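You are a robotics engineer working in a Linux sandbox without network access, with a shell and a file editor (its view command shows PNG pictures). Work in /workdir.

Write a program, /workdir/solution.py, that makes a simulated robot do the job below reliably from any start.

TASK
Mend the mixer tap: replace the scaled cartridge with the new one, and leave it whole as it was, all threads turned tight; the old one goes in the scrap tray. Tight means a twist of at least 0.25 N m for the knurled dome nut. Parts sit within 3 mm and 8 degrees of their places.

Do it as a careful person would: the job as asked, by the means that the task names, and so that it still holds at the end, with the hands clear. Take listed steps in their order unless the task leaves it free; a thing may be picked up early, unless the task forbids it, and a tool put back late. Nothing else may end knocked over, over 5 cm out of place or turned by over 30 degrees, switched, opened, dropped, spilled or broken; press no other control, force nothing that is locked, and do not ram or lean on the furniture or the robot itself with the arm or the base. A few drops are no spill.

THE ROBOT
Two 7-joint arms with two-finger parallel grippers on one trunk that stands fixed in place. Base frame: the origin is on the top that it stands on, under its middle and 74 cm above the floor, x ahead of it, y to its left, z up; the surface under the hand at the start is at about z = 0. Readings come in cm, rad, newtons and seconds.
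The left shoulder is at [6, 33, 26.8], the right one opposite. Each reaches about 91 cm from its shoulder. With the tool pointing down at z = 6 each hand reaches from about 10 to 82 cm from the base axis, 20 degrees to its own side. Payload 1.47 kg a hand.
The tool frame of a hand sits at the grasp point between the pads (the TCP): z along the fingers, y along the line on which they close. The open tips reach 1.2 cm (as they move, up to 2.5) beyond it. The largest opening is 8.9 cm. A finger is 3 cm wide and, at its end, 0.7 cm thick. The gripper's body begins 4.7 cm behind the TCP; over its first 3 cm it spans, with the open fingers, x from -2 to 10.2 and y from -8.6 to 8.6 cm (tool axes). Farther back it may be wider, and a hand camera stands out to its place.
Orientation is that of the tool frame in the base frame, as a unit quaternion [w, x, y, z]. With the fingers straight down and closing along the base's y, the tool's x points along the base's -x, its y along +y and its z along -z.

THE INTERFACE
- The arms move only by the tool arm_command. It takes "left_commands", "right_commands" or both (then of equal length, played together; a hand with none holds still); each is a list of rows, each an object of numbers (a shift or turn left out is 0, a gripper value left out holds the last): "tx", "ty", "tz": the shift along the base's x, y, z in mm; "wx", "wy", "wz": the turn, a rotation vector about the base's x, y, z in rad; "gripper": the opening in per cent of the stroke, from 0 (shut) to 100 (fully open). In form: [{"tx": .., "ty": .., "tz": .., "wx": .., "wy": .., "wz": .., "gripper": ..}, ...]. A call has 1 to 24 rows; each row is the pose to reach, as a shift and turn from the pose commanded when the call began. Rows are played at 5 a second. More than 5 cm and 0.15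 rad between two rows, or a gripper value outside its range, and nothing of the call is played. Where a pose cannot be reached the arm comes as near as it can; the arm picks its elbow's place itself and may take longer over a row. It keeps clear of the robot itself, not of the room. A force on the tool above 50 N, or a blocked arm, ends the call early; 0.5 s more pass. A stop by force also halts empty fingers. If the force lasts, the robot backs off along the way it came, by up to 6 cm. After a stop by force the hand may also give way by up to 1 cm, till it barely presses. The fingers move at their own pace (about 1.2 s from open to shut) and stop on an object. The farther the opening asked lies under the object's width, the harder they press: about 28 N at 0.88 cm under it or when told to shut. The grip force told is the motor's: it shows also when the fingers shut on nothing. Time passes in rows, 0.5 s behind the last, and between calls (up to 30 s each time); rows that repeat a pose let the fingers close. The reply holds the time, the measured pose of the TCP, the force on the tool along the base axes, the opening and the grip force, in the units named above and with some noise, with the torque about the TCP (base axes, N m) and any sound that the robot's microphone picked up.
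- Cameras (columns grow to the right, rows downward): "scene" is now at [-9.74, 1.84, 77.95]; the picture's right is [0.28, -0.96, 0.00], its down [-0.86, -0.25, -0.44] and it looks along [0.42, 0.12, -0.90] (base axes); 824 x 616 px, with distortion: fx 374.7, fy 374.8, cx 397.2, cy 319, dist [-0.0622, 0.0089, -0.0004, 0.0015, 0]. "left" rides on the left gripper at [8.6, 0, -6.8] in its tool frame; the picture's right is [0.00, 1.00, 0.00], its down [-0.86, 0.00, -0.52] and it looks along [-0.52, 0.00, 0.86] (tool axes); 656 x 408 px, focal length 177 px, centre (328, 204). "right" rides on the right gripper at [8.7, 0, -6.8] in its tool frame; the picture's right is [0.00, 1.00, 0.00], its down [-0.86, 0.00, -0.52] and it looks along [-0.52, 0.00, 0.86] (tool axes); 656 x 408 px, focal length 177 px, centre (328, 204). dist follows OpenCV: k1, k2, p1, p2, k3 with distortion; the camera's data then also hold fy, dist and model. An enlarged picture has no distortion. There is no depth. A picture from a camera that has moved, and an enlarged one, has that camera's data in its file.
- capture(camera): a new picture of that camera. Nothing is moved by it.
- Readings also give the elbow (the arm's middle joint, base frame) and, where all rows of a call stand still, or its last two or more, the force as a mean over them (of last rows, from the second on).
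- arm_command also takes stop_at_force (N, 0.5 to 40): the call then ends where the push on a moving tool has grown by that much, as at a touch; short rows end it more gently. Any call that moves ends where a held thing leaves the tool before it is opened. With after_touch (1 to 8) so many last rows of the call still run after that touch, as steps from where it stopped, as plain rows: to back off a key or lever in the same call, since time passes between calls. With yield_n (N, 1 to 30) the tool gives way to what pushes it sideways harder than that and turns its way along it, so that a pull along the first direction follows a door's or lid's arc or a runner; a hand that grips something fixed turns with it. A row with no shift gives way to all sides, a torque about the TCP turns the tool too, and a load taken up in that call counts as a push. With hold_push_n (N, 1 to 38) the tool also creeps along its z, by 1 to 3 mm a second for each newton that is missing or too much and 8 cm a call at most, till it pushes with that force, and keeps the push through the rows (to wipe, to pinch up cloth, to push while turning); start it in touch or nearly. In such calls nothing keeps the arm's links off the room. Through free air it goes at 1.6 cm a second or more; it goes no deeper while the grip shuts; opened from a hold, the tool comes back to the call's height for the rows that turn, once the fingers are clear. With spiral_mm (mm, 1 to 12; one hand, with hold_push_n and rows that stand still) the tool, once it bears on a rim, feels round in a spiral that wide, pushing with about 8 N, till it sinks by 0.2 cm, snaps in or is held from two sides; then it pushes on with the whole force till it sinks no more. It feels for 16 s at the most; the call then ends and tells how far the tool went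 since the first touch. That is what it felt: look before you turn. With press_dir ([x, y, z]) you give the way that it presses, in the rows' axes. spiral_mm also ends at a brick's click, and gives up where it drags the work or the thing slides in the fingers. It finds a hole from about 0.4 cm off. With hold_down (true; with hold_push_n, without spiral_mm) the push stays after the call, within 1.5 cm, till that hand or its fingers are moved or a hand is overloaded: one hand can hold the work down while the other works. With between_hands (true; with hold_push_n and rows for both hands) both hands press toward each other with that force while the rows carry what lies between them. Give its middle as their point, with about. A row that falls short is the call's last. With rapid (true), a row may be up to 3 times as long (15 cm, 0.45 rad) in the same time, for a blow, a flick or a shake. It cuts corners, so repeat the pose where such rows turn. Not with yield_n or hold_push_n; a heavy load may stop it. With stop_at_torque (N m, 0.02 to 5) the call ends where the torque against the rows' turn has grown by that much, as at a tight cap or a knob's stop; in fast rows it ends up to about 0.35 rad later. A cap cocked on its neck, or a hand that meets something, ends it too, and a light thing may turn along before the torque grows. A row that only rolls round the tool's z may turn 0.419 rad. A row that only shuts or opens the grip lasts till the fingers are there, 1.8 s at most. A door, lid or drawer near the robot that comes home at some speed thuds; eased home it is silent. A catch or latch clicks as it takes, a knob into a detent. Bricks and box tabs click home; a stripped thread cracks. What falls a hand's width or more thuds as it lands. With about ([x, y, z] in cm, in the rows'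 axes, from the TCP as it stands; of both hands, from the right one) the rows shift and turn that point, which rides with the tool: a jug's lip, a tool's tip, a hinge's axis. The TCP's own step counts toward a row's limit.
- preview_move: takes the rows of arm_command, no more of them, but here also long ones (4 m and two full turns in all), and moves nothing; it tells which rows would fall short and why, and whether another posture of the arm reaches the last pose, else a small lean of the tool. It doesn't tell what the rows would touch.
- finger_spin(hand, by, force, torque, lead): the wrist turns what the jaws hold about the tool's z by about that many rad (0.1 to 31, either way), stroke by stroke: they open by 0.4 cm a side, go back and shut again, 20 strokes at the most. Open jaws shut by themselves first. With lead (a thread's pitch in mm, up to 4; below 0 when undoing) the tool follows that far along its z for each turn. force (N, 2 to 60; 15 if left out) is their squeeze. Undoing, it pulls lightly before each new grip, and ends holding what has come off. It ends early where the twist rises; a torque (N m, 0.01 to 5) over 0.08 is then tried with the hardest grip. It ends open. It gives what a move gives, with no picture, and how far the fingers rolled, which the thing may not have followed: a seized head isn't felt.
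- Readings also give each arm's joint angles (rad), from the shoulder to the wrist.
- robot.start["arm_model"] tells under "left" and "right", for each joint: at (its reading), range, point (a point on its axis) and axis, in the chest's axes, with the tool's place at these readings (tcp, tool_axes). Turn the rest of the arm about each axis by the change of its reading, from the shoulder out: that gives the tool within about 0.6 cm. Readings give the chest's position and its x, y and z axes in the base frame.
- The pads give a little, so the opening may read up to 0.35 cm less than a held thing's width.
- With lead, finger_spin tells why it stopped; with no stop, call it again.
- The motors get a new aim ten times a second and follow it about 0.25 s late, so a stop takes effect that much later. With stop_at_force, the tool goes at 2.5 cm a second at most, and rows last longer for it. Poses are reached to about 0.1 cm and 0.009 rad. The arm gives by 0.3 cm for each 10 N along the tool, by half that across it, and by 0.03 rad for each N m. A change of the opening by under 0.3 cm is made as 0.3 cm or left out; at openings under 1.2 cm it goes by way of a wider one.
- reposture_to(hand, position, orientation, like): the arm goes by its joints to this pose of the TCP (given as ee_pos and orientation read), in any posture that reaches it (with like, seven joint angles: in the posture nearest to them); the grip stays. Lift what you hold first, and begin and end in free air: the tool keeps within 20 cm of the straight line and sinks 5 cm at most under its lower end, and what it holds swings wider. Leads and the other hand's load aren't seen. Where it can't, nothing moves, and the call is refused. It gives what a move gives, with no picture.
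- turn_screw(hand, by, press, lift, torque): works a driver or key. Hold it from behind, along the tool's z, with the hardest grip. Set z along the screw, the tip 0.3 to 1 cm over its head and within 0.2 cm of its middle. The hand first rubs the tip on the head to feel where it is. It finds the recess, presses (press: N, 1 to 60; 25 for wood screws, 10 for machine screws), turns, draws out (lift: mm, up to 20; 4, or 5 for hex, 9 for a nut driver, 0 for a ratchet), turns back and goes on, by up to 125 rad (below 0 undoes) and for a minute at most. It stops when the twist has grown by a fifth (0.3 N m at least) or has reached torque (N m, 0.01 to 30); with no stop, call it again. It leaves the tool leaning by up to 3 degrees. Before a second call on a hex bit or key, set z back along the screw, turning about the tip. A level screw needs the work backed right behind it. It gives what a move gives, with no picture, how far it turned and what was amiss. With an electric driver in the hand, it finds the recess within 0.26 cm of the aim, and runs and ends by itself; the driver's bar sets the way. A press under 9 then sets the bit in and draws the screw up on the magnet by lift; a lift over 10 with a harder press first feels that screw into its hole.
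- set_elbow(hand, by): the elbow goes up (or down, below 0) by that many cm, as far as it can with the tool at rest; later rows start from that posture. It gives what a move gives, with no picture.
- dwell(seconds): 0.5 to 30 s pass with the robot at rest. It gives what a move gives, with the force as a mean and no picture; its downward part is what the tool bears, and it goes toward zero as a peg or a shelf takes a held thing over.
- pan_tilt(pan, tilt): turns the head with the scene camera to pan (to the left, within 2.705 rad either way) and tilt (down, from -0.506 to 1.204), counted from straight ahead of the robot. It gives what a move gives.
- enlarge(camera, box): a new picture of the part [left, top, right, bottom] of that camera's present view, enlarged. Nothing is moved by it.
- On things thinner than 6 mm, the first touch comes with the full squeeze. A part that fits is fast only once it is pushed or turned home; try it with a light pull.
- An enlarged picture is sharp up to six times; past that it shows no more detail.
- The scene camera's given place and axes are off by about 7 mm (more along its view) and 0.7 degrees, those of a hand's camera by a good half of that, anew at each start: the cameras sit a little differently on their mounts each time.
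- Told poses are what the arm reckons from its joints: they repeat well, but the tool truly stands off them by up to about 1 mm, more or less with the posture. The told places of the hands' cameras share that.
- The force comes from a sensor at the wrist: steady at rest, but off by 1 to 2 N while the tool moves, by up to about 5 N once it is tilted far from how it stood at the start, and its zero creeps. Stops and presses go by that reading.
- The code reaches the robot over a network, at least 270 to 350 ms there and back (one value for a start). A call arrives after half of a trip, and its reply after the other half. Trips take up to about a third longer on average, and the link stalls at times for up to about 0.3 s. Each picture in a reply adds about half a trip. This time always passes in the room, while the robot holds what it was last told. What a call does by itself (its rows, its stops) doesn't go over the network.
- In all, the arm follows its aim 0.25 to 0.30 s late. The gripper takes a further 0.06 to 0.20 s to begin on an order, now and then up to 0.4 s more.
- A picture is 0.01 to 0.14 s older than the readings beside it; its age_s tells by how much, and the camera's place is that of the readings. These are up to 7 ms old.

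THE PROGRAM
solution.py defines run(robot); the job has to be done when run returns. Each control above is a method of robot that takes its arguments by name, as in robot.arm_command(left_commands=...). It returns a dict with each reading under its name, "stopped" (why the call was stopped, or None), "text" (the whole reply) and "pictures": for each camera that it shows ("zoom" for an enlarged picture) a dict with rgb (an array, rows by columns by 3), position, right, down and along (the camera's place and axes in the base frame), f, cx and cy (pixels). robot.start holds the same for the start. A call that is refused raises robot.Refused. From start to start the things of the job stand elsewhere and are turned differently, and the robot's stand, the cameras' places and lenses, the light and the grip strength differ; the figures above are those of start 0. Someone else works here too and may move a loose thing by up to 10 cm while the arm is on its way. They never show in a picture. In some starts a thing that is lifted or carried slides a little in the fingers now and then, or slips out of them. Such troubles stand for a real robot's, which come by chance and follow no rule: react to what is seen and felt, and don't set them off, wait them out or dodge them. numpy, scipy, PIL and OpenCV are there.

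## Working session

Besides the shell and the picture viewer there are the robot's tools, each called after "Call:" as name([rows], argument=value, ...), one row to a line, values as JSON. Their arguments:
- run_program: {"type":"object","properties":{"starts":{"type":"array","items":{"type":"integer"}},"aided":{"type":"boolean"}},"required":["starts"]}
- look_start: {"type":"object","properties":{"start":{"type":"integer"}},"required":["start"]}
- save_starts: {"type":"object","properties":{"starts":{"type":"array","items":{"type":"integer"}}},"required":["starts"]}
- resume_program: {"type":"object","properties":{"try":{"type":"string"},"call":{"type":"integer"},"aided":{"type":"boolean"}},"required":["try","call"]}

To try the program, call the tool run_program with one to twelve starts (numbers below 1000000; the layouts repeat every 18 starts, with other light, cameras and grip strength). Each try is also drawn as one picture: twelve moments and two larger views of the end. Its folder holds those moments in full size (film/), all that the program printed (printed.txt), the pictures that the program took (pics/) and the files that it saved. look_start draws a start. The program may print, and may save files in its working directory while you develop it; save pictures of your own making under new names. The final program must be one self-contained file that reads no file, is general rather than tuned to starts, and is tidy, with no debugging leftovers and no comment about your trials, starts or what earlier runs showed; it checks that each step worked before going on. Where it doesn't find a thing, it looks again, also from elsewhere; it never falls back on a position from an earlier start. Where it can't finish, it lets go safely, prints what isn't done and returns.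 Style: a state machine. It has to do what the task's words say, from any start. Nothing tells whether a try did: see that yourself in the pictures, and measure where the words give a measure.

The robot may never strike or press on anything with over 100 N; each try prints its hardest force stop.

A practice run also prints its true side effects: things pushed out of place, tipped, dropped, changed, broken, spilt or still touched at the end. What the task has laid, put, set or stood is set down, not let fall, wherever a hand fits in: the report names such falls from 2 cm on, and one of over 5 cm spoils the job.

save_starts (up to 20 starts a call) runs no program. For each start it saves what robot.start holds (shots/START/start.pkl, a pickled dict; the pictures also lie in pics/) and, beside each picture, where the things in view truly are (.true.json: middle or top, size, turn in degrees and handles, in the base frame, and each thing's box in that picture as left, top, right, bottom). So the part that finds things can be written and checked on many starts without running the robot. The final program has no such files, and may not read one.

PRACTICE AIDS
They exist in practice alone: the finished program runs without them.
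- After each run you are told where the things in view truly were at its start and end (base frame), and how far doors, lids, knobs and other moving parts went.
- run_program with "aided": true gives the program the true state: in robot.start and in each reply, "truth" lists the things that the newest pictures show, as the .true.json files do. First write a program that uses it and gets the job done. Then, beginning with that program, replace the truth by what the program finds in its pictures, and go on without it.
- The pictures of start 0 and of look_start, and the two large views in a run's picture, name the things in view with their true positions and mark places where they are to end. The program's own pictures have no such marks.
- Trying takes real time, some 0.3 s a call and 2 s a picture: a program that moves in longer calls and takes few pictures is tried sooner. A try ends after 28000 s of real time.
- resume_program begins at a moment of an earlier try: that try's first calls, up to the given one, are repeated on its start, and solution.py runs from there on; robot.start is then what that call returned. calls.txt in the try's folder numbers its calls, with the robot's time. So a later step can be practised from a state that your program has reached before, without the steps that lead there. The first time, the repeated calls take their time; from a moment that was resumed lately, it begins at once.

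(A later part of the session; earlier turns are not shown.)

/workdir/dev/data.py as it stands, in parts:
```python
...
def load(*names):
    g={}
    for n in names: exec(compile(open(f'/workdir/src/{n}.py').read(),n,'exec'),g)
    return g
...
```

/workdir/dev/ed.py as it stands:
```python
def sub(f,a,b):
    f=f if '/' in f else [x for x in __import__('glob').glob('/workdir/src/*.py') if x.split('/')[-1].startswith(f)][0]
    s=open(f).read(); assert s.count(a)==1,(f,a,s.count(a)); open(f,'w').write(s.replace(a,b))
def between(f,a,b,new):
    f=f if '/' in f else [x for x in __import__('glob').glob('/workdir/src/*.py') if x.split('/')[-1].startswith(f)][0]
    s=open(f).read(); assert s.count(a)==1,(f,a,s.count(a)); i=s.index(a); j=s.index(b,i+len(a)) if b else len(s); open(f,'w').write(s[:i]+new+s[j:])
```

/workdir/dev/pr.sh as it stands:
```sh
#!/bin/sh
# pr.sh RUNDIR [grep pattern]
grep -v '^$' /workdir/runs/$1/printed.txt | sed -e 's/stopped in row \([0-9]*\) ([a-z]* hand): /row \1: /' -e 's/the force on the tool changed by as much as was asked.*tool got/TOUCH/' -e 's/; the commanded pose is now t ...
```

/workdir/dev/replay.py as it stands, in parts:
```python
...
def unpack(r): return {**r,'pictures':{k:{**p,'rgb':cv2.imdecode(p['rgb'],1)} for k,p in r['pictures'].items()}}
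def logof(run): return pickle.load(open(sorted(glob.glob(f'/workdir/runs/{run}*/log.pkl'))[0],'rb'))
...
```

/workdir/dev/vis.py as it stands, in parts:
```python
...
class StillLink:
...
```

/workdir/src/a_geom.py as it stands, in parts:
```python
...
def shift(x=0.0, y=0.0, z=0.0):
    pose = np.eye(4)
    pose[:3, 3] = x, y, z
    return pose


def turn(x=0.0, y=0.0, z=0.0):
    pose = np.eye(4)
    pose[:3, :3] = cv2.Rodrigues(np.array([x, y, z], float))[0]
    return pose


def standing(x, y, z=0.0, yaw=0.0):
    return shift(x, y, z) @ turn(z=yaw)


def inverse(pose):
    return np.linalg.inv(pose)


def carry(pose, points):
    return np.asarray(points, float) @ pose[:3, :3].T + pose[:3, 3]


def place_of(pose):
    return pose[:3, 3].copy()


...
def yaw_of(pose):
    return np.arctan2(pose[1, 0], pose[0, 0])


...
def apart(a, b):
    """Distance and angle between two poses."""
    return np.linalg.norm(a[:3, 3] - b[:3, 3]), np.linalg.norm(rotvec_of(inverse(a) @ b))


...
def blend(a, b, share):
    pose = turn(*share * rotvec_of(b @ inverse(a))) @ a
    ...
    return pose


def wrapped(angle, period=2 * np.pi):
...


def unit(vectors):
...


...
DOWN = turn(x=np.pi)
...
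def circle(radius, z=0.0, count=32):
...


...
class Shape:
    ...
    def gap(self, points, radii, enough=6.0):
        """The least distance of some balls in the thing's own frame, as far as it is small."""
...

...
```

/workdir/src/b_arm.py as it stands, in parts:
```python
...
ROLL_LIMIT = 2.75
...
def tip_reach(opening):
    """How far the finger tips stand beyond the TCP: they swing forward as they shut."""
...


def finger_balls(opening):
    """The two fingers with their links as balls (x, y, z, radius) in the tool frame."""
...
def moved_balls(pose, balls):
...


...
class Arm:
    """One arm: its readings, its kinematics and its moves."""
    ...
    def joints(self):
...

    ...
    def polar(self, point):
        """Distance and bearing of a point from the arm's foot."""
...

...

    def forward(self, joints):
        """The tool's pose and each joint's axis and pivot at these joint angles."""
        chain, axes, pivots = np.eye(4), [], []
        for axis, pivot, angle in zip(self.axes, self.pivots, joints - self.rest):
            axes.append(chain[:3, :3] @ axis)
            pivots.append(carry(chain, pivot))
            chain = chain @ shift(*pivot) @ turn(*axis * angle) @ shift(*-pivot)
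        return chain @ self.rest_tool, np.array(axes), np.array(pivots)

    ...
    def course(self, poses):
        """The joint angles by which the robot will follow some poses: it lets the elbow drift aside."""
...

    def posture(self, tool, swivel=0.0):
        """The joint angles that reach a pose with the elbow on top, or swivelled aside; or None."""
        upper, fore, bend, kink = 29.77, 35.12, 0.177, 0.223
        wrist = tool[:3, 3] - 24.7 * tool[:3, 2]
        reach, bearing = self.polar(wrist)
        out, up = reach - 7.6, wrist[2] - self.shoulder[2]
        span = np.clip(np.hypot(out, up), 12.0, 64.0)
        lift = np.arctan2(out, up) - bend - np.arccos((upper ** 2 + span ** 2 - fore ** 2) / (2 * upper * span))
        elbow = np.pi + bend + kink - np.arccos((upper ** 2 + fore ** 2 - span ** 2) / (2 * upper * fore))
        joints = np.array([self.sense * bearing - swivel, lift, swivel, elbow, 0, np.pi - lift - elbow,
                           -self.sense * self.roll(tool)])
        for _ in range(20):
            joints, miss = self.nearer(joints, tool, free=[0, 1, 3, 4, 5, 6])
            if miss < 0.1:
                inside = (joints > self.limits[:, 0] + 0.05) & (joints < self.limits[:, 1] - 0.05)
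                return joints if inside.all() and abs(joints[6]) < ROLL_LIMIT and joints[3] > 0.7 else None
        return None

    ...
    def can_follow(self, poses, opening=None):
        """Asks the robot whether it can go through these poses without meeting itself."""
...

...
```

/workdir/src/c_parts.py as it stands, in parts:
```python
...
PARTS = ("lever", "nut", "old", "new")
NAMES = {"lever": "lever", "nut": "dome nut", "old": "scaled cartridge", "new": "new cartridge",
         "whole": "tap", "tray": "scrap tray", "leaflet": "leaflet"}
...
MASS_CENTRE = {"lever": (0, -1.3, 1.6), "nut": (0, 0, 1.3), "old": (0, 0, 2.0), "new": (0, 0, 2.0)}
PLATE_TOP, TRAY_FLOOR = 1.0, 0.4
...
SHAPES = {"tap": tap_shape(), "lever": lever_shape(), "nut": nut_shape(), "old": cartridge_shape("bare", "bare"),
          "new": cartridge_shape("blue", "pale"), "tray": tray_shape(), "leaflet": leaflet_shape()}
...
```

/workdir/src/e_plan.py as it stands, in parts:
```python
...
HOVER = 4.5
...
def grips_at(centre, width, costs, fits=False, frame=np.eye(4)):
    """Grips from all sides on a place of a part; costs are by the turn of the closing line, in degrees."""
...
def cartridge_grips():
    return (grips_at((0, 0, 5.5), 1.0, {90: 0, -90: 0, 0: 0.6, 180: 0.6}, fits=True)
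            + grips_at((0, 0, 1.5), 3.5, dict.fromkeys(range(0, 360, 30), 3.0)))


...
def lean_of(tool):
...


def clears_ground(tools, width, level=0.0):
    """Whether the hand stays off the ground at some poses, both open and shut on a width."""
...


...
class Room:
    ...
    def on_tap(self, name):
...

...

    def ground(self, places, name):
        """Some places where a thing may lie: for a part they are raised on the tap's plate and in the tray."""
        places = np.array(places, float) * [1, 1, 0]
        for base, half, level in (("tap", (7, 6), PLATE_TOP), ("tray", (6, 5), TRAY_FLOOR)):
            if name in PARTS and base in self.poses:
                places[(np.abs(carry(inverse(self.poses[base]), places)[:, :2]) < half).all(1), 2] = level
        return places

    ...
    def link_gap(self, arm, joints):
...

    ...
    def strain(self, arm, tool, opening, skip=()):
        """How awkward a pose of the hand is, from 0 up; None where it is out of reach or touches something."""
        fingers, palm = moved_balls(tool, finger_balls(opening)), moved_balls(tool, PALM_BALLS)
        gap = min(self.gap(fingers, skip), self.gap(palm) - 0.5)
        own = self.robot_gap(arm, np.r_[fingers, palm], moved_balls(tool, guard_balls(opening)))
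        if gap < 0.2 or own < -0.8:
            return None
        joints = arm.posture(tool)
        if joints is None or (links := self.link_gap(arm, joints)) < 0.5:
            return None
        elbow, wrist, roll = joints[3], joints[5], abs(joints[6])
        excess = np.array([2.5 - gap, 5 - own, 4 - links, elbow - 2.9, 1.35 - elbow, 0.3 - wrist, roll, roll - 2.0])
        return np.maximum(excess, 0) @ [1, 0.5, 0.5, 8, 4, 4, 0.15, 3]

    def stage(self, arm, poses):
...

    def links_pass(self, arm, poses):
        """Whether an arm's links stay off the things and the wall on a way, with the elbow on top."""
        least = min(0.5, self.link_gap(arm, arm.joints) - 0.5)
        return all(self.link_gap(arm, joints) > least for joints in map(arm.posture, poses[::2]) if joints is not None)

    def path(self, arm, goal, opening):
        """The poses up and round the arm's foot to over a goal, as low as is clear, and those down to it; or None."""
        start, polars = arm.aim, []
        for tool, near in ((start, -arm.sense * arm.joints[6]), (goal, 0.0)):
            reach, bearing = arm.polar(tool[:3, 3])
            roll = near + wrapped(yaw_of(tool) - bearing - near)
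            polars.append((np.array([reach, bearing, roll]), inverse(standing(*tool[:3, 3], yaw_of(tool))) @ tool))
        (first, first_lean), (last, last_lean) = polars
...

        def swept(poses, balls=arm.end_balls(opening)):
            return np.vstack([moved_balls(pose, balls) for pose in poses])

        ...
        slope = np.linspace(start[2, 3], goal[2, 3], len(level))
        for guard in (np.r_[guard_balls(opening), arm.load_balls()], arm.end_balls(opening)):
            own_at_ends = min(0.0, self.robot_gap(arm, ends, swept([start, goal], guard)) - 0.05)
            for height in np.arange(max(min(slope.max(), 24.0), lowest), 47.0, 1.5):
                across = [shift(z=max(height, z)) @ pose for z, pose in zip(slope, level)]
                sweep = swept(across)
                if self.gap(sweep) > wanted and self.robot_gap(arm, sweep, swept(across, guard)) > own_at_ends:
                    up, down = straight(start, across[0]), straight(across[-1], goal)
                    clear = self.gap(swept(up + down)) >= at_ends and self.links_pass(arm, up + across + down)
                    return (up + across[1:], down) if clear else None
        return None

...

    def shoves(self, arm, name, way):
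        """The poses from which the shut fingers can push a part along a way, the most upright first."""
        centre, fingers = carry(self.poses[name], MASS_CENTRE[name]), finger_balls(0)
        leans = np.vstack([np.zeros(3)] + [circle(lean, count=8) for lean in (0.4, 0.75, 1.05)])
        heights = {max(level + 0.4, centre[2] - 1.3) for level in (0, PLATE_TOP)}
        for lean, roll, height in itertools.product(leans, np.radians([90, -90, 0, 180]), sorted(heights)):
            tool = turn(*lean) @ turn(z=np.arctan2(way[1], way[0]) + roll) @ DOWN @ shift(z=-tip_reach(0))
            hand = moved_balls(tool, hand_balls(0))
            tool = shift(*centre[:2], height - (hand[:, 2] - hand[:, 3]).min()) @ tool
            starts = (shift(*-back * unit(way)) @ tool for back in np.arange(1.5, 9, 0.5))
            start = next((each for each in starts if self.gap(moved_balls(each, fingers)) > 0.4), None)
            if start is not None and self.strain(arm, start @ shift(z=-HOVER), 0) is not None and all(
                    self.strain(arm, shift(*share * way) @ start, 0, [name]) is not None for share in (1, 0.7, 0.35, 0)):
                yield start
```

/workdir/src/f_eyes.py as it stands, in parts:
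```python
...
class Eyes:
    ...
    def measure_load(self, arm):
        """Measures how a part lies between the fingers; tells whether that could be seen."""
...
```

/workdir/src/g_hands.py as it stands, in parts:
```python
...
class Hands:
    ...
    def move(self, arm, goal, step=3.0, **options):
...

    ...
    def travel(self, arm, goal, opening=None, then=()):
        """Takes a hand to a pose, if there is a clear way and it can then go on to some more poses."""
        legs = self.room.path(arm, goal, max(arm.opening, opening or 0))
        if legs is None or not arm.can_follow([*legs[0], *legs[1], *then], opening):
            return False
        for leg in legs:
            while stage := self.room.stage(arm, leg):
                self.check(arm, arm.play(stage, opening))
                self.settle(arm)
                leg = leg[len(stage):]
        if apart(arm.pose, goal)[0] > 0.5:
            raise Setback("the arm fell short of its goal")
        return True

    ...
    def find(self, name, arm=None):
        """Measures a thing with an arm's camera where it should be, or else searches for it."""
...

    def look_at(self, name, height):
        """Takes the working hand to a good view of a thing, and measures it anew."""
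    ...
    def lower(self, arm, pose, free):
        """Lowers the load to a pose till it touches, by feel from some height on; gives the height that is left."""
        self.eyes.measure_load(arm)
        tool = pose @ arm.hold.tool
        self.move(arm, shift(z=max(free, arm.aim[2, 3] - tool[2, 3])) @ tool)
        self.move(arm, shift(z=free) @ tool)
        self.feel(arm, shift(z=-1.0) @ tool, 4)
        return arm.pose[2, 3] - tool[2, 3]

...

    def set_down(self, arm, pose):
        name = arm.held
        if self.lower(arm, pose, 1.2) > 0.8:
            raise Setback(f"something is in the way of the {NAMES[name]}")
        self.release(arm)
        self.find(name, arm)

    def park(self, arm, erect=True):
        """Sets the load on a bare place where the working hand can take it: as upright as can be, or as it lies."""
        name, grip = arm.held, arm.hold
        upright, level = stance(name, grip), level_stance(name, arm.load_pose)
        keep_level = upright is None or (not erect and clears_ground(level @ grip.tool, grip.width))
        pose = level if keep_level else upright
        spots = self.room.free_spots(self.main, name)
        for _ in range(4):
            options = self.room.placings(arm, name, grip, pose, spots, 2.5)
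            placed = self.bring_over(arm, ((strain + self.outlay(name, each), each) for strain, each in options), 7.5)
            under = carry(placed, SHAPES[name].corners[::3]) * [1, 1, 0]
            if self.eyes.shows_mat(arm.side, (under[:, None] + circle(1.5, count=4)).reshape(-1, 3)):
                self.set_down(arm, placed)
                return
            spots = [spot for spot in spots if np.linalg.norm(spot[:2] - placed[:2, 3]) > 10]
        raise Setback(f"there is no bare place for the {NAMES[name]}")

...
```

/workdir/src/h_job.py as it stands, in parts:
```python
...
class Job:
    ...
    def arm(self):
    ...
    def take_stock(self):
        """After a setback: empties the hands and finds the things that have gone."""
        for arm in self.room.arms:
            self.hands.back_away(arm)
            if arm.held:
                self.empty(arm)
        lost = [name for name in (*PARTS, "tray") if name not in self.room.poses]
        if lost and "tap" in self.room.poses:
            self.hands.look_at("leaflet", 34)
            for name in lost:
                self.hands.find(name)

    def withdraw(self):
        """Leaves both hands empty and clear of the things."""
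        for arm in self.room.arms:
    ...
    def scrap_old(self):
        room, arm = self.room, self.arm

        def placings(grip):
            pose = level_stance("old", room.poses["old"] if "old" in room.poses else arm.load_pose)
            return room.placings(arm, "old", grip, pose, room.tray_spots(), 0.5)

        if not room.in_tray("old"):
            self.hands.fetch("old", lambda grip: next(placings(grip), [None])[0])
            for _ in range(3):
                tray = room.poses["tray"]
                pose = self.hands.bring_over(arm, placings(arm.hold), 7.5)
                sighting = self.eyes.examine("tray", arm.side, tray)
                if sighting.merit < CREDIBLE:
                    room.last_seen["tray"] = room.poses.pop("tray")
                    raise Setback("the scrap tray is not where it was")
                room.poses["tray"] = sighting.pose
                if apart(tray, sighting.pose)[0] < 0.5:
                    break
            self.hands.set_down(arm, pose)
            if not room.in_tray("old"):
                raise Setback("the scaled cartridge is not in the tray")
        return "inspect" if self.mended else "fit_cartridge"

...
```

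```bash
cd /workdir/dev; cat > a2.py <<'E'
# a2.py RUN call : natural postures along the rows of a call
import sys; from vis import *; from replay import logof, unpack
run=sys.argv[1]; L=logof(run); st=unpack(L[0][2]); l=StillLink(st); arms=[Arm(l,a) for a in('right','left')]
for i in map(int,sys.argv[2:]):
    n,a,r=L[i]; side='left' if 'left_commands' in a else 'right'; arm=arms[side=='left']
    l.now=[e[2] for e in L[:i] if e[0] in('arm_command','reposture_to')][-1]; P0=arm.pose; ps=[]
    for w in a[side+'_commands']:
        P=turn(w['wx'],w['wy'],w['wz'])@P0; P[:3,3]=P0[:3,3]+np.array([w['tx'],w['ty'],w['tz']])/10; ps.append(P)
    for P,j in zip(ps,arm.course(ps)): print(i,place_of(P),round(np.degrees(lean_of(P))),'nat',arm.posture(P),'course',j)
    print('real',np.array(r[side+'_joint angles']))
print(arms[0].limits.T)
E
python a2.py 034_start1 226; python a2.py 034_start16 266 268
```

```text
226 [25.5  -7.48 16.22] 23 nat [ 0.79 -0.63  0.    2.89  0.48  0.66 -1.15] course [ 0.92 -0.64 -0.15  2.9   0.34  0.62 -1.05]
226 [24.84 -6.93 16.22] 26 nat [ 0.83 -0.68  0.    2.95  0.53  0.58 -1.09] course [ 0.94 -0.69 -0.13  2.96  0.39  0.55 -0.99]
226 [24.17 -6.4  16.22] 29 nat [ 0.89 -0.73  0.    3.    0.57  0.49 -1.01] course [ 0.97 -0.73 -0.1   3.01  0.45  0.47 -0.93]
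226 [23.48 -5.89 16.22] 32 nat [ 0.96 -0.77  0.    3.06  0.6   0.39 -0.91] course [ 1.   -0.77 -0.06  3.07  0.51  0.37 -0.86]
226 [22.78 -5.39 16.22] 35 nat None course [ 1.04 -0.8  -0.01  3.12  0.58  0.26 -0.77]
226 [22.06 -4.91 16.22] 38 nat None course [ 1.1  -0.81  0.06  3.17  0.64  0.14 -0.66]
226 [21.33 -4.45 16.22] 41 nat None course [ 1.16 -0.79  0.15  3.21  0.71  0.   -0.54]
226 [20.58 -4.01 16.22] 45 nat None course [ 1.21 -0.73  0.28  3.24  0.77 -0.15 -0.38]
226 [19.83 -3.59 16.22] 48 nat None course [ 1.2  -0.64  0.46  3.25  0.85 -0.29 -0.22]
226 [19.06 -3.19 16.22] 51 nat [ 1.01 -0.72  0.    3.02 -2.1   0.09  2.17] course [ 1.11 -0.55  0.74  3.23  0.99 -0.4  -0.08]
real [ 1.58 -0.89 -0.92  2.85 -0.61  0.78 -0.45]
[[-3.05 -2.02 -3.05 -0.05 -3.05 -1.66 -3.05]
 [ 3.05  2.06  3.05  3.16  3.05  3.11  3.05]]
266 [30.85 17.7  19.23] 16 nat [ 1.03  0.27  0.    1.84  0.33  0.95 -1.37] course [ 0.87  0.28  0.18  1.84  0.27  0.94 -1.33]
266 [30.19 18.12 19.23] 19 nat [ 1.03  0.25  0.    1.89  0.38  0.89 -1.32] course [ 0.87  0.25  0.18  1.89  0.32  0.88 -1.28]
266 [29.51 18.53 19.23] 22 nat [ 1.05  0.22  0.    1.94  0.44  0.82 -1.28] course [ 0.87  0.23  0.19  1.94  0.38  0.81 -1.24]
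266 [28.83 18.93 19.23] 24 nat [ 1.06  0.2   0.    1.99  0.49  0.74 -1.23] course [ 0.88  0.2   0.2   2.    0.44  0.73 -1.2 ]
266 [28.15 19.32 19.23] 27 nat [ 1.09  0.17  0.    2.05  0.55  0.66 -1.2 ] course [ 0.88  0.18  0.21  2.05  0.5   0.64 -1.16]
266 [27.46 19.7  19.23] 29 nat [ 1.11  0.15  0.    2.1   0.62  0.57 -1.16] course [ 0.9   0.15  0.22  2.11  0.56  0.55 -1.12]
266 [26.76 20.08 19.23] 32 nat [ 1.15  0.13  0.    2.15  0.68  0.47 -1.12] course [ 0.91  0.13  0.24  2.16  0.63  0.45 -1.09]
266 [26.05 20.44 19.23] 34 nat [ 1.19  0.12  0.    2.2   0.76  0.37 -1.1 ] course [ 0.93  0.12  0.26  2.21  0.7   0.35 -1.06]
266 [25.34 20.8  19.23] 37 nat [ 1.24  0.11  0.    2.24  0.84  0.26 -1.07] course [ 0.95  0.11  0.29  2.25  0.77  0.23 -1.03]
266 [24.63 21.14 19.23] 40 nat [ 1.3   0.11  0.    2.27  0.94  0.14 -1.07] course [ 0.98  0.11  0.32  2.28  0.85  0.11 -1.  ]
266 [23.9  21.48 19.23] 42 nat [ 1.36  0.12  0.    2.27  1.09  0.02 -1.11] course [ 1.    0.13  0.36  2.3   0.95 -0.01 -0.99]
266 [23.18 21.81 19.23] 45 nat None course [ 0.98  0.16  0.45  2.29  1.06 -0.15 -1.01]
266 [22.44 22.13 19.23] 47 nat [ 1.39  0.15  0.    2.41  0.49 -0.26 -0.36] course [ 0.88  0.21  0.63  2.3   1.09 -0.32 -0.97]
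266 [21.7  22.43 19.23] 50 nat [ 1.2   0.16  0.    2.14 -2.07  0.04  2.11] course [ 0.9   0.27  0.68  2.29  1.1  -0.48 -0.9 ]
266 [20.96 22.73 19.23] 53 nat [ 1.26  0.14  0.    2.18 -2.03  0.17  2.17] course [ 0.96  0.33  0.69  2.26  1.13 -0.63 -0.86]
266 [20.21 23.02 19.23] 55 nat [ 1.33  0.13  0.    2.21 -1.98  0.31  2.21] course [ 1.03  0.4   0.68  2.22  1.17 -0.78 -0.83]
266 [19.45 23.3  19.23] 58 nat [ 1.4   0.13  0.    2.22 -1.91  0.45  2.24] course [ 1.1   0.48  0.67  2.16  1.2  -0.92 -0.8 ]
266 [18.69 23.56 19.23] 60 nat [ 1.47  0.15  0.    2.22 -1.85  0.58  2.27] course [ 1.17  0.56  0.66  2.08  1.23 -1.06 -0.78]
real [ 1.29  0.52  0.52  2.08  1.27 -0.99 -0.76]
268 [18.7  23.62 16.28] 60 nat [ 1.48  0.22  0.    2.22 -1.91  0.61  2.35] course [ 1.3   0.59  0.5   2.1   1.2  -1.02 -0.67]
268 [18.7  23.62 13.3 ] 60 nat [ 1.48  0.28  0.    2.21 -1.99  0.63  2.45] course [ 1.31  0.67  0.48  2.1   1.12 -1.06 -0.59]
268 [18.7  23.62 10.33] 60 nat [ 1.49  0.36  0.    2.2  -2.05  0.66  2.54] course [ 1.32  0.75  0.46  2.1   1.06 -1.09 -0.53]
real [ 0.89  1.09  1.02  2.02  0.85 -1.46 -0.86]
[[-3.05 -2.02 -3.05 -0.05 -3.05 -1.66 -3.05]
 [ 3.05  2.06  3.05  3.16  3.05  3.11  3.05]]
```

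```bash
cd /workdir/dev; cat > a3.py <<'E'
# joint conditioning in all logged moves of some runs: where did the robot's posture depart from the predicted course?
import sys; from vis import *; from replay import logof, unpack
rows=[]
for f in sorted(glob.glob('/workdir/runs/03[024]_*/log.pkl')):
    L=pickle.load(open(f,'rb')); st=unpack(L[0][2]); l=StillLink(st); arms=[Arm(l,a) for a in('right','left')]; last=st
    for i,(n,a,r) in enumerate(L[1:],1):
        if n=='arm_command' and not r['stopped']:
            side='left' if 'left_commands' in a else 'right'; arm=arms[side=='left']; l.now=last; P0=arm.pose; ps=[]
            for w in a[side+'_commands']:
                P=turn(w['wx'],w['wy'],w['wz'])@P0; P[:3,3]=P0[:3,3]+np.array([w['tx'],w['ty'],w['tz']])/10; ps.append(P)
            if len(ps)>2:
                js=np.array(list(arm.course(ps))); real=np.array(r[side+'_joint angles']); d=np.abs(js[-1]-real)
                rows.append((f.split('/')[3],i,d[2],js[:,5].min(),np.abs(js[:,4]).max(),js[:,3].max(),np.abs(js[:,6]).max(),max(np.degrees(lean_of(p)) for p in ps),'out of reach' in r['text']))
        if n in('arm_command','reposture_to','dwell'): last=r
pickle.dump(rows,open('a3.pkl','wb'))
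print(len(rows))
for r in rows:
    if r[2]>0.25: print(r[0],r[1],'dj3 %.2f minj6 %.2f maxj5 %.2f maxj4 %.2f maxj7 %.2f lean %.0f'%r[2:8],r[8])
E
timeout 550 python a3.py
```

```text
2895
030_start13 110 dj3 1.03 minj6 1.13 maxj5 0.01 maxj4 1.78 maxj7 0.00 lean 0 False
030_start13 121 dj3 2.73 minj6 1.12 maxj5 0.26 maxj4 2.43 maxj7 1.21 lean 0 False
030_start3 167 dj3 1.49 minj6 1.33 maxj5 0.04 maxj4 1.93 maxj7 1.79 lean 0 False
032_start2 84 dj3 0.28 minj6 2.19 maxj5 0.38 maxj4 0.94 maxj7 0.42 lean 65 False
032_start2 89 dj3 0.65 minj6 2.29 maxj5 0.42 maxj4 0.78 maxj7 1.49 lean 65 False
032_start7 341 dj3 0.28 minj6 2.10 maxj5 0.59 maxj4 1.07 maxj7 2.43 lean 66 True
032_start7 355 dj3 0.31 minj6 1.70 maxj5 0.41 maxj4 1.23 maxj7 2.28 lean 51 False
034_start16 268 dj3 0.56 minj6 -1.09 maxj5 1.20 maxj4 2.10 maxj7 0.67 lean 60 False
034_start17 240 dj3 0.30 minj6 1.84 maxj5 0.75 maxj4 2.31 maxj7 0.88 lean 43 False
034_start4 498 dj3 1.27 minj6 1.33 maxj5 0.22 maxj4 2.74 maxj7 0.59 lean 60 False
```

```bash
cd /workdir/dev; cat why.py mc.py; dev_=1; ./pr.sh 034_start12 | sed -n '/689 t1166/,/734 t1242/p' | cut -c1-170
```

```text
# why.py RUN idx name : reasons for which grips on a part are ruled out, in the state after the examine at idx
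import sys
from k5 import *
def reasons(room,arm,name):
    pose=room.poses[name]; C=Counter(); best=[]
    for g in GRIPS[name]:
        tool=pose@g.tool
        if lean_of(tool)>MOST_LEAN or abs(tool[2,1])>0.3: continue
        if name in('old','new') and tilt_of(pose)>.8 and g.width<2: continue
        if not clears_ground(tool,g.width): C['ground']+=1; continue
        if not fits_round(name,g): C['round']+=1; continue
        if stance(name,g) is None: C['stance']+=1; continue
        o=g.width+SPARE_OPENING
        fingers,palm=moved_balls(tool,finger_balls(o)),moved_balls(tool,PALM_BALLS)
        gf,gp=room.gap(fingers,[name]),room.gap(palm)-.5
        own=room.robot_gap(arm,np.r_[fingers,palm],moved_balls(tool,guard_balls(o))); own0=room.robot_gap(arm,np.r_[fingers,palm])
        j=arm.posture(tool); j2=arm.posture(tool@shift(z=-HOVER))
        why=[k for k,b in dict(fing=gf<.2,palm=gp<.2,own=own<-.8,ik=j is None or j2 is None,link=j is not None and room.gap(arm.link_balls(j))<.5).items() if b]
        if not why and room.path(arm,tool@shift(z=-HOVER),STROKE) is None: why=['path']
        C['+'.join(why) or 'OK']+=1
        if len(why)<=1: best.append((why,round(np.degrees(lean_of(tool))),round(arm.roll(tool),1),round(gf,1),round(gp,1),round(own,1),round(own0,1)))
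    return dict(C),best
if __name__=='__main__':
    i=int(sys.argv[2]); kind,args,room,eyes,pic=state(i); n,c,g=args
    room.poses[n]=eyes.examine(n,c,g).pose
    print({k:(place_of(p),round(np.degrees(yaw_of(p)))) for k,p in room.poses.items()})
    for arm in room.arms:
        print(arm.side,place_of(arm.pose),arm.polar(carry(room.poses[n],SHAPES[n].middle)))
        o=room.other(arm); keep=o.balls; o.balls=lambda o=o:o.foot
        C,b=reasons(room,arm,n); print(C); print(b[:12]); o.balls=keep
# mc.py name count : share of dropped poses for which some arm has a grip
import sys
from fake import *
from multiprocessing import Pool
def setup(n):
    fake=Fake(n); fake.width=0; job=Job(fake); install(job,fake,{}); G['print']=lambda *a:None
    job.survey(); job.measure_tap(); return job,fake
def sample(job,name,rng,kinds=None):
    room=job.room; tap=place_of(room.poses['tap'])
    end={'old':place_of(room.poses['tray']),'new':place_of(room.poses['new'])}.get(name)
    if end is None: end=job.spot
    while True:
        p=tap+rng.uniform()*(end-tap)+np.r_[rng.normal(size=2)*6,0]
        rests=kinds or TOPPLED[name]; R=rests[rng.integers(len(rests))]
        if name=='nut' and rng.uniform()<.6: R=rests[0]
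        P=shift(*room.ground([p],name)[0])@turn(z=rng.uniform(0,6.28))@R
        b=moved_balls(P,SHAPES[name].balls); b2=b+[0,0,.05,0]
        if room.gap(b2,PARTS[:3]+(name,))>0 and min(ball_gap(b,a.foot) for a in room.arms)>0 and min((s.distance(b[:,:3])).min() for s in CAMERA_MAST)>0 and room.mat.margin(p)>1: return P
def has(room,arm,name):
    rate=partial(righting_cost,name)
    o=room.other(arm); o.balls=lambda o=o:o.foot
    try:
        g=next(iter(room.grips(arm,name,room.poses[name],rate)),None)
        return g and (round(np.degrees(tilt_of(stance(name,g)))),g.width)
    finally: del o.balls
def one(a):
    n,name,count=a; job,fake=setup(n); room=job.room; job.spot=room.free_spots(job.arm,'lever')[0]; rng=np.random.default_rng(n); out=[]
    for k in ('lever','nut','old'): room.poses.pop(k)
    keep=dict(room.poses)
    for _ in range(count):
        room.poses=dict(keep); P=sample(job,name,rng); room.poses[name]=P
        r=has(room,job.arm,name); r2=None if r else has(room,room.other(job.arm),name)
        m=carry(P,SHAPES[name].middle)
        out.append((n,round(np.degrees(tilt_of(P))),r,r2,round(min(a.polar(m)[0] for a in room.arms),1),carry(inverse(room.poses['tap']),m).round(1),round(room.gap(np.r_[m,0][None],['tap',name]),1),P))
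    return out
if __name__=='__main__':
    for name in sys.argv[1].split(','):
        with Pool(2) as p: R=sum(p.map(one,[(n,name,int(sys.argv[2])) for n in range(18)]),[])
        pickle.dump(R,open(f'mc_{name}.pkl','wb'))
        print(name,len(R),'main',sum(bool(r[2]) for r in R),'other',sum(bool(r[3]) for r in R),'none',sum(not(r[2] or r[3]) for r in R))
        print(sorted(Counter((r[1],(r[2] or r[3])[0]//15*15,(r[2] or r[3])[1]) for r in R if r[2] or r[3]).items()))
        print([(r[0],r[1],r[4],tuple(r[5][:2]),r[6]) for r in R if not(r[2] or r[3])][:int(sys.argv[3]) if len(sys.argv)>3 else 14])
[689 t1166] DROP old [-2.59 -1.85 13.35] -> [-4.65 -3.98  2.9 ] (90, [0.3, 5.6], -45)
[689 t1166] == take_stock cpu 147
[695 t1174]   examine leaflet right merit 0.84 at [49.93  0.8   0.06] yaw -93 tilt 0 | err [ 0.08  0.05 -0.05] -1deg truetilt 0
[699 t1174]   examine old left merit 0.03 at [23.06 -5.02  7.67] yaw 27 tilt 0 | err [4.66 3.98 7.37] 72deg truetilt 90 BAD
[700 t1174]   examine old right merit 0.18 at [23.43 -6.06  7.73] yaw 1 tilt 18 | err [4.95 3.43 6.89] 46deg truetilt 90 BAD
[701 t1174]   examine old left merit 0.45 at [20.56 -6.92  2.74] yaw -46 tilt 90 | err [0.2  0.25 0.61] -1deg truetilt 90 BAD
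[702 t1174]   examine old scene merit 0.37 at [18.02 -9.61  2.73] yaw 132 tilt 90 | err [1.66 1.14 0.6 ] -3deg truetilt 90 BAD
[702 t1174]   seek old merit 0.45
[707 t1190]   examine old right merit 0.74 at [20.74 -6.8   2.84] yaw -44 tilt 89 | err [0.43 0.32 0.81] 1deg truetilt 90 BAD
[720 t1215]  right shoved old: False
[727 t1228]  left shoved old: False
[734 t1242] Setback the scaled cartridge lies where no hand can get at it
```

```bash
cd /workdir
cd dev; cat k5.py; python why.py 034_start12 707 old 2>&1 | cut -c1-600
```

```text
# k5.py RUN idx.. : draws the examined sighting at these log indexes
from vis import *
import replay
L=replay.logof(sys.argv[1]); S=pickle.load(open(glob.glob(f'/workdir/runs/{sys.argv[1]}*/seen.pkl')[0],'rb'))
def state(i):
    kind,n,args,poses,held,corr,pics=max((s for s in S if s[1]<i and s[0]!='seek'),key=lambda s:s[1])
    l,room,eyes=world(replay.unpack(L[0][2])); l.now=[e[2] for e in L[:n] if 'left_ee_pos' in e[2]][-1]
    room.poses=dict(poses); eyes.corrections=dict(corr)
    for a in room.arms: a.held,h=held[a.side]; a.hold=h and Grip(*h)
    for c in CAMERAS: room.mat.add(View(replay.unpack(L[0][2])['pictures'][c]))
    l.call=lambda name,**k: replay.unpack(L[i-1][2])
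    l.pictures={c:replay.unpack([e[2] for e in L[:i] if c in e[2]['pictures']][-1])['pictures'][c] for c in CAMERAS}
    return kind,args,room,eyes,list(replay.unpack(L[i-1][2])['pictures'].values())[0]
if __name__=='__main__':
    ims=[]
    for i in map(int,sys.argv[2:]):
        kind,args,room,eyes,pic=state(i)
        if kind=='examine':
            n,c,g=args; s=eyes.examine(n,c,g); v=View(pic,eyes.corrections[c]); print(i,n,c,s.merit,place_of(s.pose))
            ims.append(draw(v,[(n,s.pose)]+[(k,p) for k,p in room.poses.items() if k=='leaflet'],room.hider(n,'leaflet'),text=f'{i} {n} {c} {s.merit:.2f}'))
        else:
            arm=eyes.arms[args[0]]; ok=eyes.measure_load(arm); v=View(pic,eyes.corrections[arm.side]); ims.append(draw(v,[(arm.held,arm.load_pose)],room.hider(arm.held),text=f'{i} load {ok}'))
    sheet(ims,min(3,len(ims)),w=620)
{'leaflet': (array([49.93,  0.8 ,  0.06]), -93), 'tray': (array([ 21.18, -38.07,   0.04]), 76), 'new': (array([ 28.08, -18.26,   0.02]), 55), 'tap': (array([23.05, -5.02, -0.  ]), 0), 'lever': (array([25.27, 16.24,  0.01]), -21), 'nut': (array([ 38.02, -33.  ,   0.08]), -75), 'old': (array([20.74, -6.8 ,  2.84]), -44)}
right [16.45 -3.44 24.01] (26.93974941000035, 1.0919016762252072)
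{'ground': 21, 'fing+palm': 29, 'fing+palm+ik': 58, 'fing+ik': 5, 'fing+palm+own+ik': 8, 'fing+own+ik': 14, 'stance': 1}
[]
left [28.53 45.97 38.03] (43.88326966908412, -1.2839986290158958)
{'ground': 21, 'fing+palm': 87, 'fing': 5, 'fing+palm+own': 8, 'fing+own': 14, 'stance': 1}
[(['fing'], 23, 2.1, -1.7, 0.5, 4.5, 4.5), (['fing'], 23, -1.0, -1.7, 0.5, 4.5, 4.5), (['fing'], 16, -1.1, -1.8, 0.5, 5.1, 5.1), (['fing'], 16, -1.1, -1.6, 0.3, 4.6, 4.6), (['fing'], 10, -1.1, -1.9, 0.6, 5.7, 5.7)]
```

```bash
cd /workdir/dev; cat ed.py; rm -rf src_034; cp -r ../src src_034; python - <<'E'
from ed import *
sub('b_arm', '''                return joints if inside.all() and abs(joints[6]) < ROLL_LIMIT and joints[3] > 0.7 else None
''', '''                unflipped = joints[3] > 0.7 and abs(joints[4]) < 1.7 and joints[5] > 0.05
                return joints if inside.all() and unflipped and abs(joints[6]) < ROLL_LIMIT else None
''')
sub('e_plan', '''        elbow, wrist, roll = joints[3], joints[5], abs(joints[6])
        excess = np.array([2.5 - gap, 5 - own, 4 - links, elbow - 2.9, 1.35 - elbow, 0.3 - wrist, roll, roll - 2.0])
        return np.maximum(excess, 0) @ [1, 0.5, 0.5, 8, 4, 4, 0.15, 3]
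''', '''        elbow, twist, wrist, roll = np.abs(joints[3:])
        excess = [2.5 - gap, 5 - own, 4 - links, elbow - 2.9, 1.35 - elbow, 0.3 - wrist, (0.7 - wrist) * twist,
                  roll, roll - 2.0]
        return np.maximum(excess, 0) @ [1, 0.5, 0.5, 8, 4, 4, 10, 0.15, 3]
''')
E
git diff --no-index --stat src_034 ../src | tail -3
```

```text
def sub(f,a,b):
    f=f if '/' in f else [x for x in __import__('glob').glob('/workdir/src/*.py') if x.split('/')[-1].startswith(f)][0]
    s=open(f).read(); assert s.count(a)==1,(f,a,s.count(a)); open(f,'w').write(s.replace(a,b))
def between(f,a,b,new):
    f=f if '/' in f else [x for x in __import__('glob').glob('/workdir/src/*.py') if x.split('/')[-1].startswith(f)][0]
    s=open(f).read(); assert s.count(a)==1,(f,a,s.count(a)); i=s.index(a); j=s.index(b,i+len(a)) if b else len(s); open(f,'w').write(s[:i]+new+s[j:])bash: git: command not found
```

```bash
cd /workdir/dev; python - <<'E'
from ed import *
sub('b_arm', '''    def forward(self, joints):''', '''    def crossing(self, goal, turning):
        """Poses at height 0 round the arm's foot to under a goal; the hand turns between two shares of the way."""
        ends = []
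        for tool, near in ((self.aim, -self.sense * self.joints[6]), (goal, 0.0)):
            reach, bearing = self.polar(tool[:3, 3])
            roll = near + wrapped(yaw_of(tool) - bearing - near)
            ends.append((np.array([reach, bearing, roll]), inverse(standing(*tool[:3, 3], yaw_of(tool))) @ tool))
        (first, first_lean), (last, last_lean) = ends
        (outward, swing, roll), haste = last - first, 1 / np.ptp(turning)
        length = max(np.hypot(outward, swing * max(first[0], last[0])), abs(goal - self.aim)[2, 3])
        angle = max(abs(swing), abs(swing + haste * roll) + haste * apart(first_lean, last_lean)[1])
        poses = []
        for share in np.linspace(0, 1, 2 + int(max(length / 3.0, angle / 0.13))):
            turned = np.interp(share, turning, (0, 1))
            reach, bearing, roll = first + [share, share, turned] * (last - first)
            poses.append(standing(*self.shoulder[:2], 0, bearing) @ standing(reach, 0, 0, roll)
                         @ blend(first_lean, last_lean, turned))
        return poses

    def forward(self, joints):''')
between('e_plan', '    def links_pass(', '        def swept(', '''    def links_pass(self, arm, poses):
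        """Whether an arm can keep its elbow on top on a way, and its links off the things and the wall."""
        least = min(0.5, self.link_gap(arm, arm.joints) - 0.5)
        postures = itertools.dropwhile(lambda joints: joints is None, map(arm.posture, poses[::2]))
        return all(joints is not None and self.link_gap(arm, joints) > least for joints in postures)

    def path(self, arm, goal, opening, turning):
        """The poses up and across to over a goal, as low as is clear, and those down to it; or None."""
        start, level = arm.aim, arm.crossing(goal, turning)
        length = apart(level[0], level[-1])[0]

''')
sub('e_plan', 'self.links_pass(arm, up + across + down)', 'self.links_pass(arm, across + down)')
sub('g_hands', '''        legs = self.room.path(arm, goal, max(arm.opening, opening or 0))
        if legs is None or not arm.can_follow([*legs[0], *legs[1], *then], opening):
            return False
''', '''        for turning in ((0, 1), (0.5, 1), (0, 0.5)):
            legs = self.room.path(arm, goal, max(arm.opening, opening or 0), turning)
            if legs is not None and arm.can_follow([*legs[0], *legs[1], *then], opening):
                break
        else:
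            return False
''')
sub('g_hands', '''        self.eyes.measure_load(arm)
        tool = pose @ arm.hold.tool
        self.move(arm, shift(z=max(free, arm.aim[2, 3] - tool[2, 3])) @ tool)
        self.move(arm, shift(z=free) @ tool)
''', '''        seen = self.eyes.measure_load(arm)
        tool = pose @ arm.hold.tool
        self.move(arm, shift(z=max(free, arm.aim[2, 3] - tool[2, 3])) @ tool)
        if seen:
            self.move(arm, shift(z=free) @ tool)
''')
sub('g_hands', '''    def set_down(self, arm, pose):
        name = arm.held
        if self.lower(arm, pose, 1.2) > 0.8:
''', '''    def set_down(self, arm, pose, slack):
        """Lets the load go where it touches, if that is no higher over a pose than some slack."""
        name = arm.held
        if self.lower(arm, pose, 1.2 if arm.hold.square else slack + 0.4) > slack:
''')
sub('g_hands', 'self.set_down(arm, placed)', 'self.set_down(arm, placed, 3.0)')
sub('h_job', 'self.hands.set_down(arm, pose)', 'self.hands.set_down(arm, pose, 0.8)')
sub('e_plan', '''    return (grips_at((0, 0, 5.5), 1.0, {90: 0, -90: 0, 0: 0.6, 180: 0.6}, fits=True)
''', '''    return (grips_at((0, 0, 5.5), 1.0, {90: 0, -90: 0, 0: 0.6, 180: 0.6}, fits=True)
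            + grips_at((0, 0, 5.5), 1.25, {yaw: 4.0 for yaw in range(0, 360, 30) if yaw % 90})
''')
between('e_plan', '    def shoves(', None, '''    def shoves(self, arm, name, way):
        """The poses from which the shut fingers can push a part along a way, the most upright first."""
        pose, fingers = self.poses[name], finger_balls(0)
        centre = carry(pose, MASS_CENTRE[name])
        leans = np.vstack([np.zeros(3)] + [circle(lean, count=8) for lean in (0.4, 0.75, 1.05)])
        heights = sorted({max(level + 0.5, centre[2] - 1.3) for level in (0, PLATE_TOP)})

        def is_free(tool):
            return SHAPES[name].gap(carry(inverse(pose) @ tool, fingers[:, :3]), fingers[:, 3]) > 0.4

        for lean, roll, height in itertools.product(leans, np.radians([90, -90, 0, 180]), heights):
            tool = turn(*lean) @ turn(z=np.arctan2(way[1], way[0]) + roll) @ DOWN @ shift(z=-tip_reach(0))
            tool = shift(*centre[:2], height - (moved_balls(tool, fingers) @ [0, 0, 1, -1]).min()) @ tool
            start = next(filter(is_free, (shift(*-back * unit(way)) @ tool for back in np.arange(0, 12, 0.5))))
            if not is_free(tool) and clears_ground(start, 0) and self.strain(arm, start @ shift(z=-HOVER), 0) is not None:
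                if all(self.strain(arm, shift(*share * way) @ start, 0, [name]) is not None for share in (1, 0.6, 0.3, 0)):
                    yield start
''')
sub('h_job', '''            for name in lost:
                self.hands.find(name)
''', '''            for name in lost:
                self.hands.find(name)
                for other in self.room.neighbours(name):
                    self.hands.look_at(other, 24)
''')
sub('e_plan', '''    def ground(self, places, name):''', '''    def neighbours(self, name):
        """The other loose things on the table that a thing may have knocked against."""
        centre = np.array([[*carry(self.poses[name], SHAPES[name].middle), 0]])
        return [other for other in LOOSE if other != name and other in self.poses and not self.on_tap(other)
                and SHAPES[other].gap(carry(inverse(self.poses[other]), centre[:, :3]), centre[:, 3], 9) < 8]

    def ground(self, places, name):''')
sub('c_parts', 'NAMES = {', 'LOOSE = (*PARTS, "tray")\nNAMES = {')
sub('h_job', 'for name in (*PARTS, "tray") if', 'for name in LOOSE if')
E
grep -n "room.path\|\.path(" ../src/*.py *.py | head; cat fuzz.py
```

```text
../src/g_hands.py:50:            legs = self.room.path(arm, goal, max(arm.opening, opening or 0), turning)
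job0.py:34:            path=s.room.path(arm,o[1],max(opening or 0,arm.opening),load)
job0.py:141:            p=R.path(a,t,8.9)
job0.py:149:                p=R.path(a,t,8.9)
q4.py:8:        gs=list(itertools.islice(room.grips(arm,name,rate),12)); print('  grips',len(gs),[(round(np.degrees(lean_of(P@g.tool))),room.path(arm,P@g.tool@shift(z=-HOVER),g.width+1.8) is not None) for g in gs])
sol_031.py:1408:        legs = self.room.path(arm, goal, max(arm.opening, opening or 0))
why.py:19:        if not why and room.path(arm,tool@shift(z=-HOVER),STROKE) is None: why=['path']
# fuzz.py mode first count : random drops / moved things in the kinematic fake; mode = topple | upright | moved
import sys
from fake import *
from multiprocessing import Pool
KEYS=[('remove_lever','lever'),('remove_nut','nut'),('scrap_old','old'),('fit_cartridge','new'),('fit_nut','nut'),('fit_lever','lever')]
def free(job,fake,name,P):
    room=job.room; b=moved_balls(P,SHAPES[name].balls)+[0,0,.05,0]
    keep=room.poses; room.poses={k:v for k,v in fake.true.items() if k!='whole'}
    ok=room.gap(b,[name])>0 and min(ball_gap(b,a.foot) for a in room.arms)>0 and min((s.distance(b[:,:3])).min() for s in CAMERA_MAST)>0 and room.mat.margin(b[:,:3]).min()>0
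    room.poses=keep; return ok
def land(job,fake,name,at,rng,toppled,sd=4):
    for _ in range(2000):
        p=at+np.r_[rng.normal(size=2)*sd,0]; rests=TOPPLED[name] if toppled else UPRIGHT[name]; R=rests[rng.integers(len(rests))]
        if name=='nut' and toppled and rng.uniform()<.6: R=rests[0]
        P=shift(*job.room.ground([p],name)[0])@turn(z=rng.uniform(0,6.28))@R
        if free(job,fake,name,P): return P
        sd*=1.003
def one(a):
    mode,seed,verbose=a; rng=np.random.default_rng(seed); n=seed%18
    fake=Fake(n,verbose); fake.width=0; job=Job(fake); install(job,fake,{}); out=[]; S={'state':None,'way':0,'armed':True}
    G['print']=lambda *a:(out.append(' '.join(map(str,a))),verbose and print(*a))
    key=KEYS[rng.integers(6)]; limit=rng.uniform(3,16) if KEYS.index(key)<3 else rng.uniform(4,25); info=[]
    for st in STEPS:
        def w(st=st,old=getattr(job,st)):
            if S['state']!=st: S['way']=0
            S['state']=st
            if mode=='moved' and S['armed'] and st==key[0]:
                S['armed']=False; name={'remove_lever':'tray','remove_nut':'new','scrap_old':'tray'}.get(st,key[1]); P0=fake.true[name]
                for _ in range(500):
                    an=rng.uniform(0,6.28); P=shift(*rng.uniform(4,10)*np.array([np.cos(an),np.sin(an),0]))@P0@turn(z=rng.uniform(-.5,.5))
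                    if free(job,fake,name,P) and job.room.ground([place_of(P)],name)[0,2]==0: fake.true[name]=P; break
                info.append((name,place_of(fake.true[name]).round(1)))
            return old()
        setattr(job,st,w)
    for arm in job.room.arms:
        def play(poses,opening=None,arm=arm,old=arm.play,**o):
            if mode!='moved' and S['armed'] and (S['state'],arm.held)==key and not o and opening is None:
                last=arm.aim
                for i,p in enumerate(poses):
                    S['way']+=apart(p,last)[0]; last=p
                    if S['way']>limit:
                        S['armed']=False; old(poses[:i+1]); name=arm.held
                        P=fake.true[name]=land(job,fake,name,place_of(arm.load_pose),rng,mode=='topple')
                        m=carry(P,SHAPES[name].middle)
                        info.append((key,'tilt',round(np.degrees(tilt_of(P))),'tap',carry(inverse(fake.true['tap']),m)[:2].round(1),'foot',round(min(a.polar(m)[0] for a in job.room.arms),1),'leaf',round(SHAPES['leaflet'].gap(carry(inverse(fake.true['leaflet']),m[None]),np.zeros(1),30),1)))
                        if verbose: print('DROP',info)
                        fake.now[arm.side+'_grip_width']=0; return 'the held thing left the tool'
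            return old(poses,opening,**o)
        arm.play=play
    t0=time.time()
    try: job.run()
    except Exception: out.append(traceback.format_exc()[-900:])
    ok='The tap is mended.' in out[-1]
    return ok,f"{seed} L{n} {'ok' if ok else 'FAIL'} {info} gap {fake.mingap:.1f} sim {fake.t:.0f} cpu {time.time()-t0:.0f} puts {fake.calls['puts']} sw {fake.calls['swivel']} short {fake.calls['short']} "+('' if ok and len(out)<4 else str(list(Counter(o.split(': ')[-1] for o in out).items()))),fake.mingap
if __name__=='__main__':
    mode,first,count=sys.argv[1],int(sys.argv[2]),int(sys.argv[3])
    if count==1: print(one((mode,first,True))[1])
    else:
        with Pool(2) as p:
            R=[]
            for r in p.imap_unordered(one,[(mode,s,False) for s in range(first,first+count)]):
                R.append(r)
                if not r[0] or r[2]<.5 or '[(\'' in r[1][-200:] and 'Setback' in r[1]: print(r[1],flush=True)
        open(f'fuzz_{mode}.txt','w').write('\n'.join(r[1] for r in R)); print(mode,sum(r[0] for r in R),'of',len(R))
```

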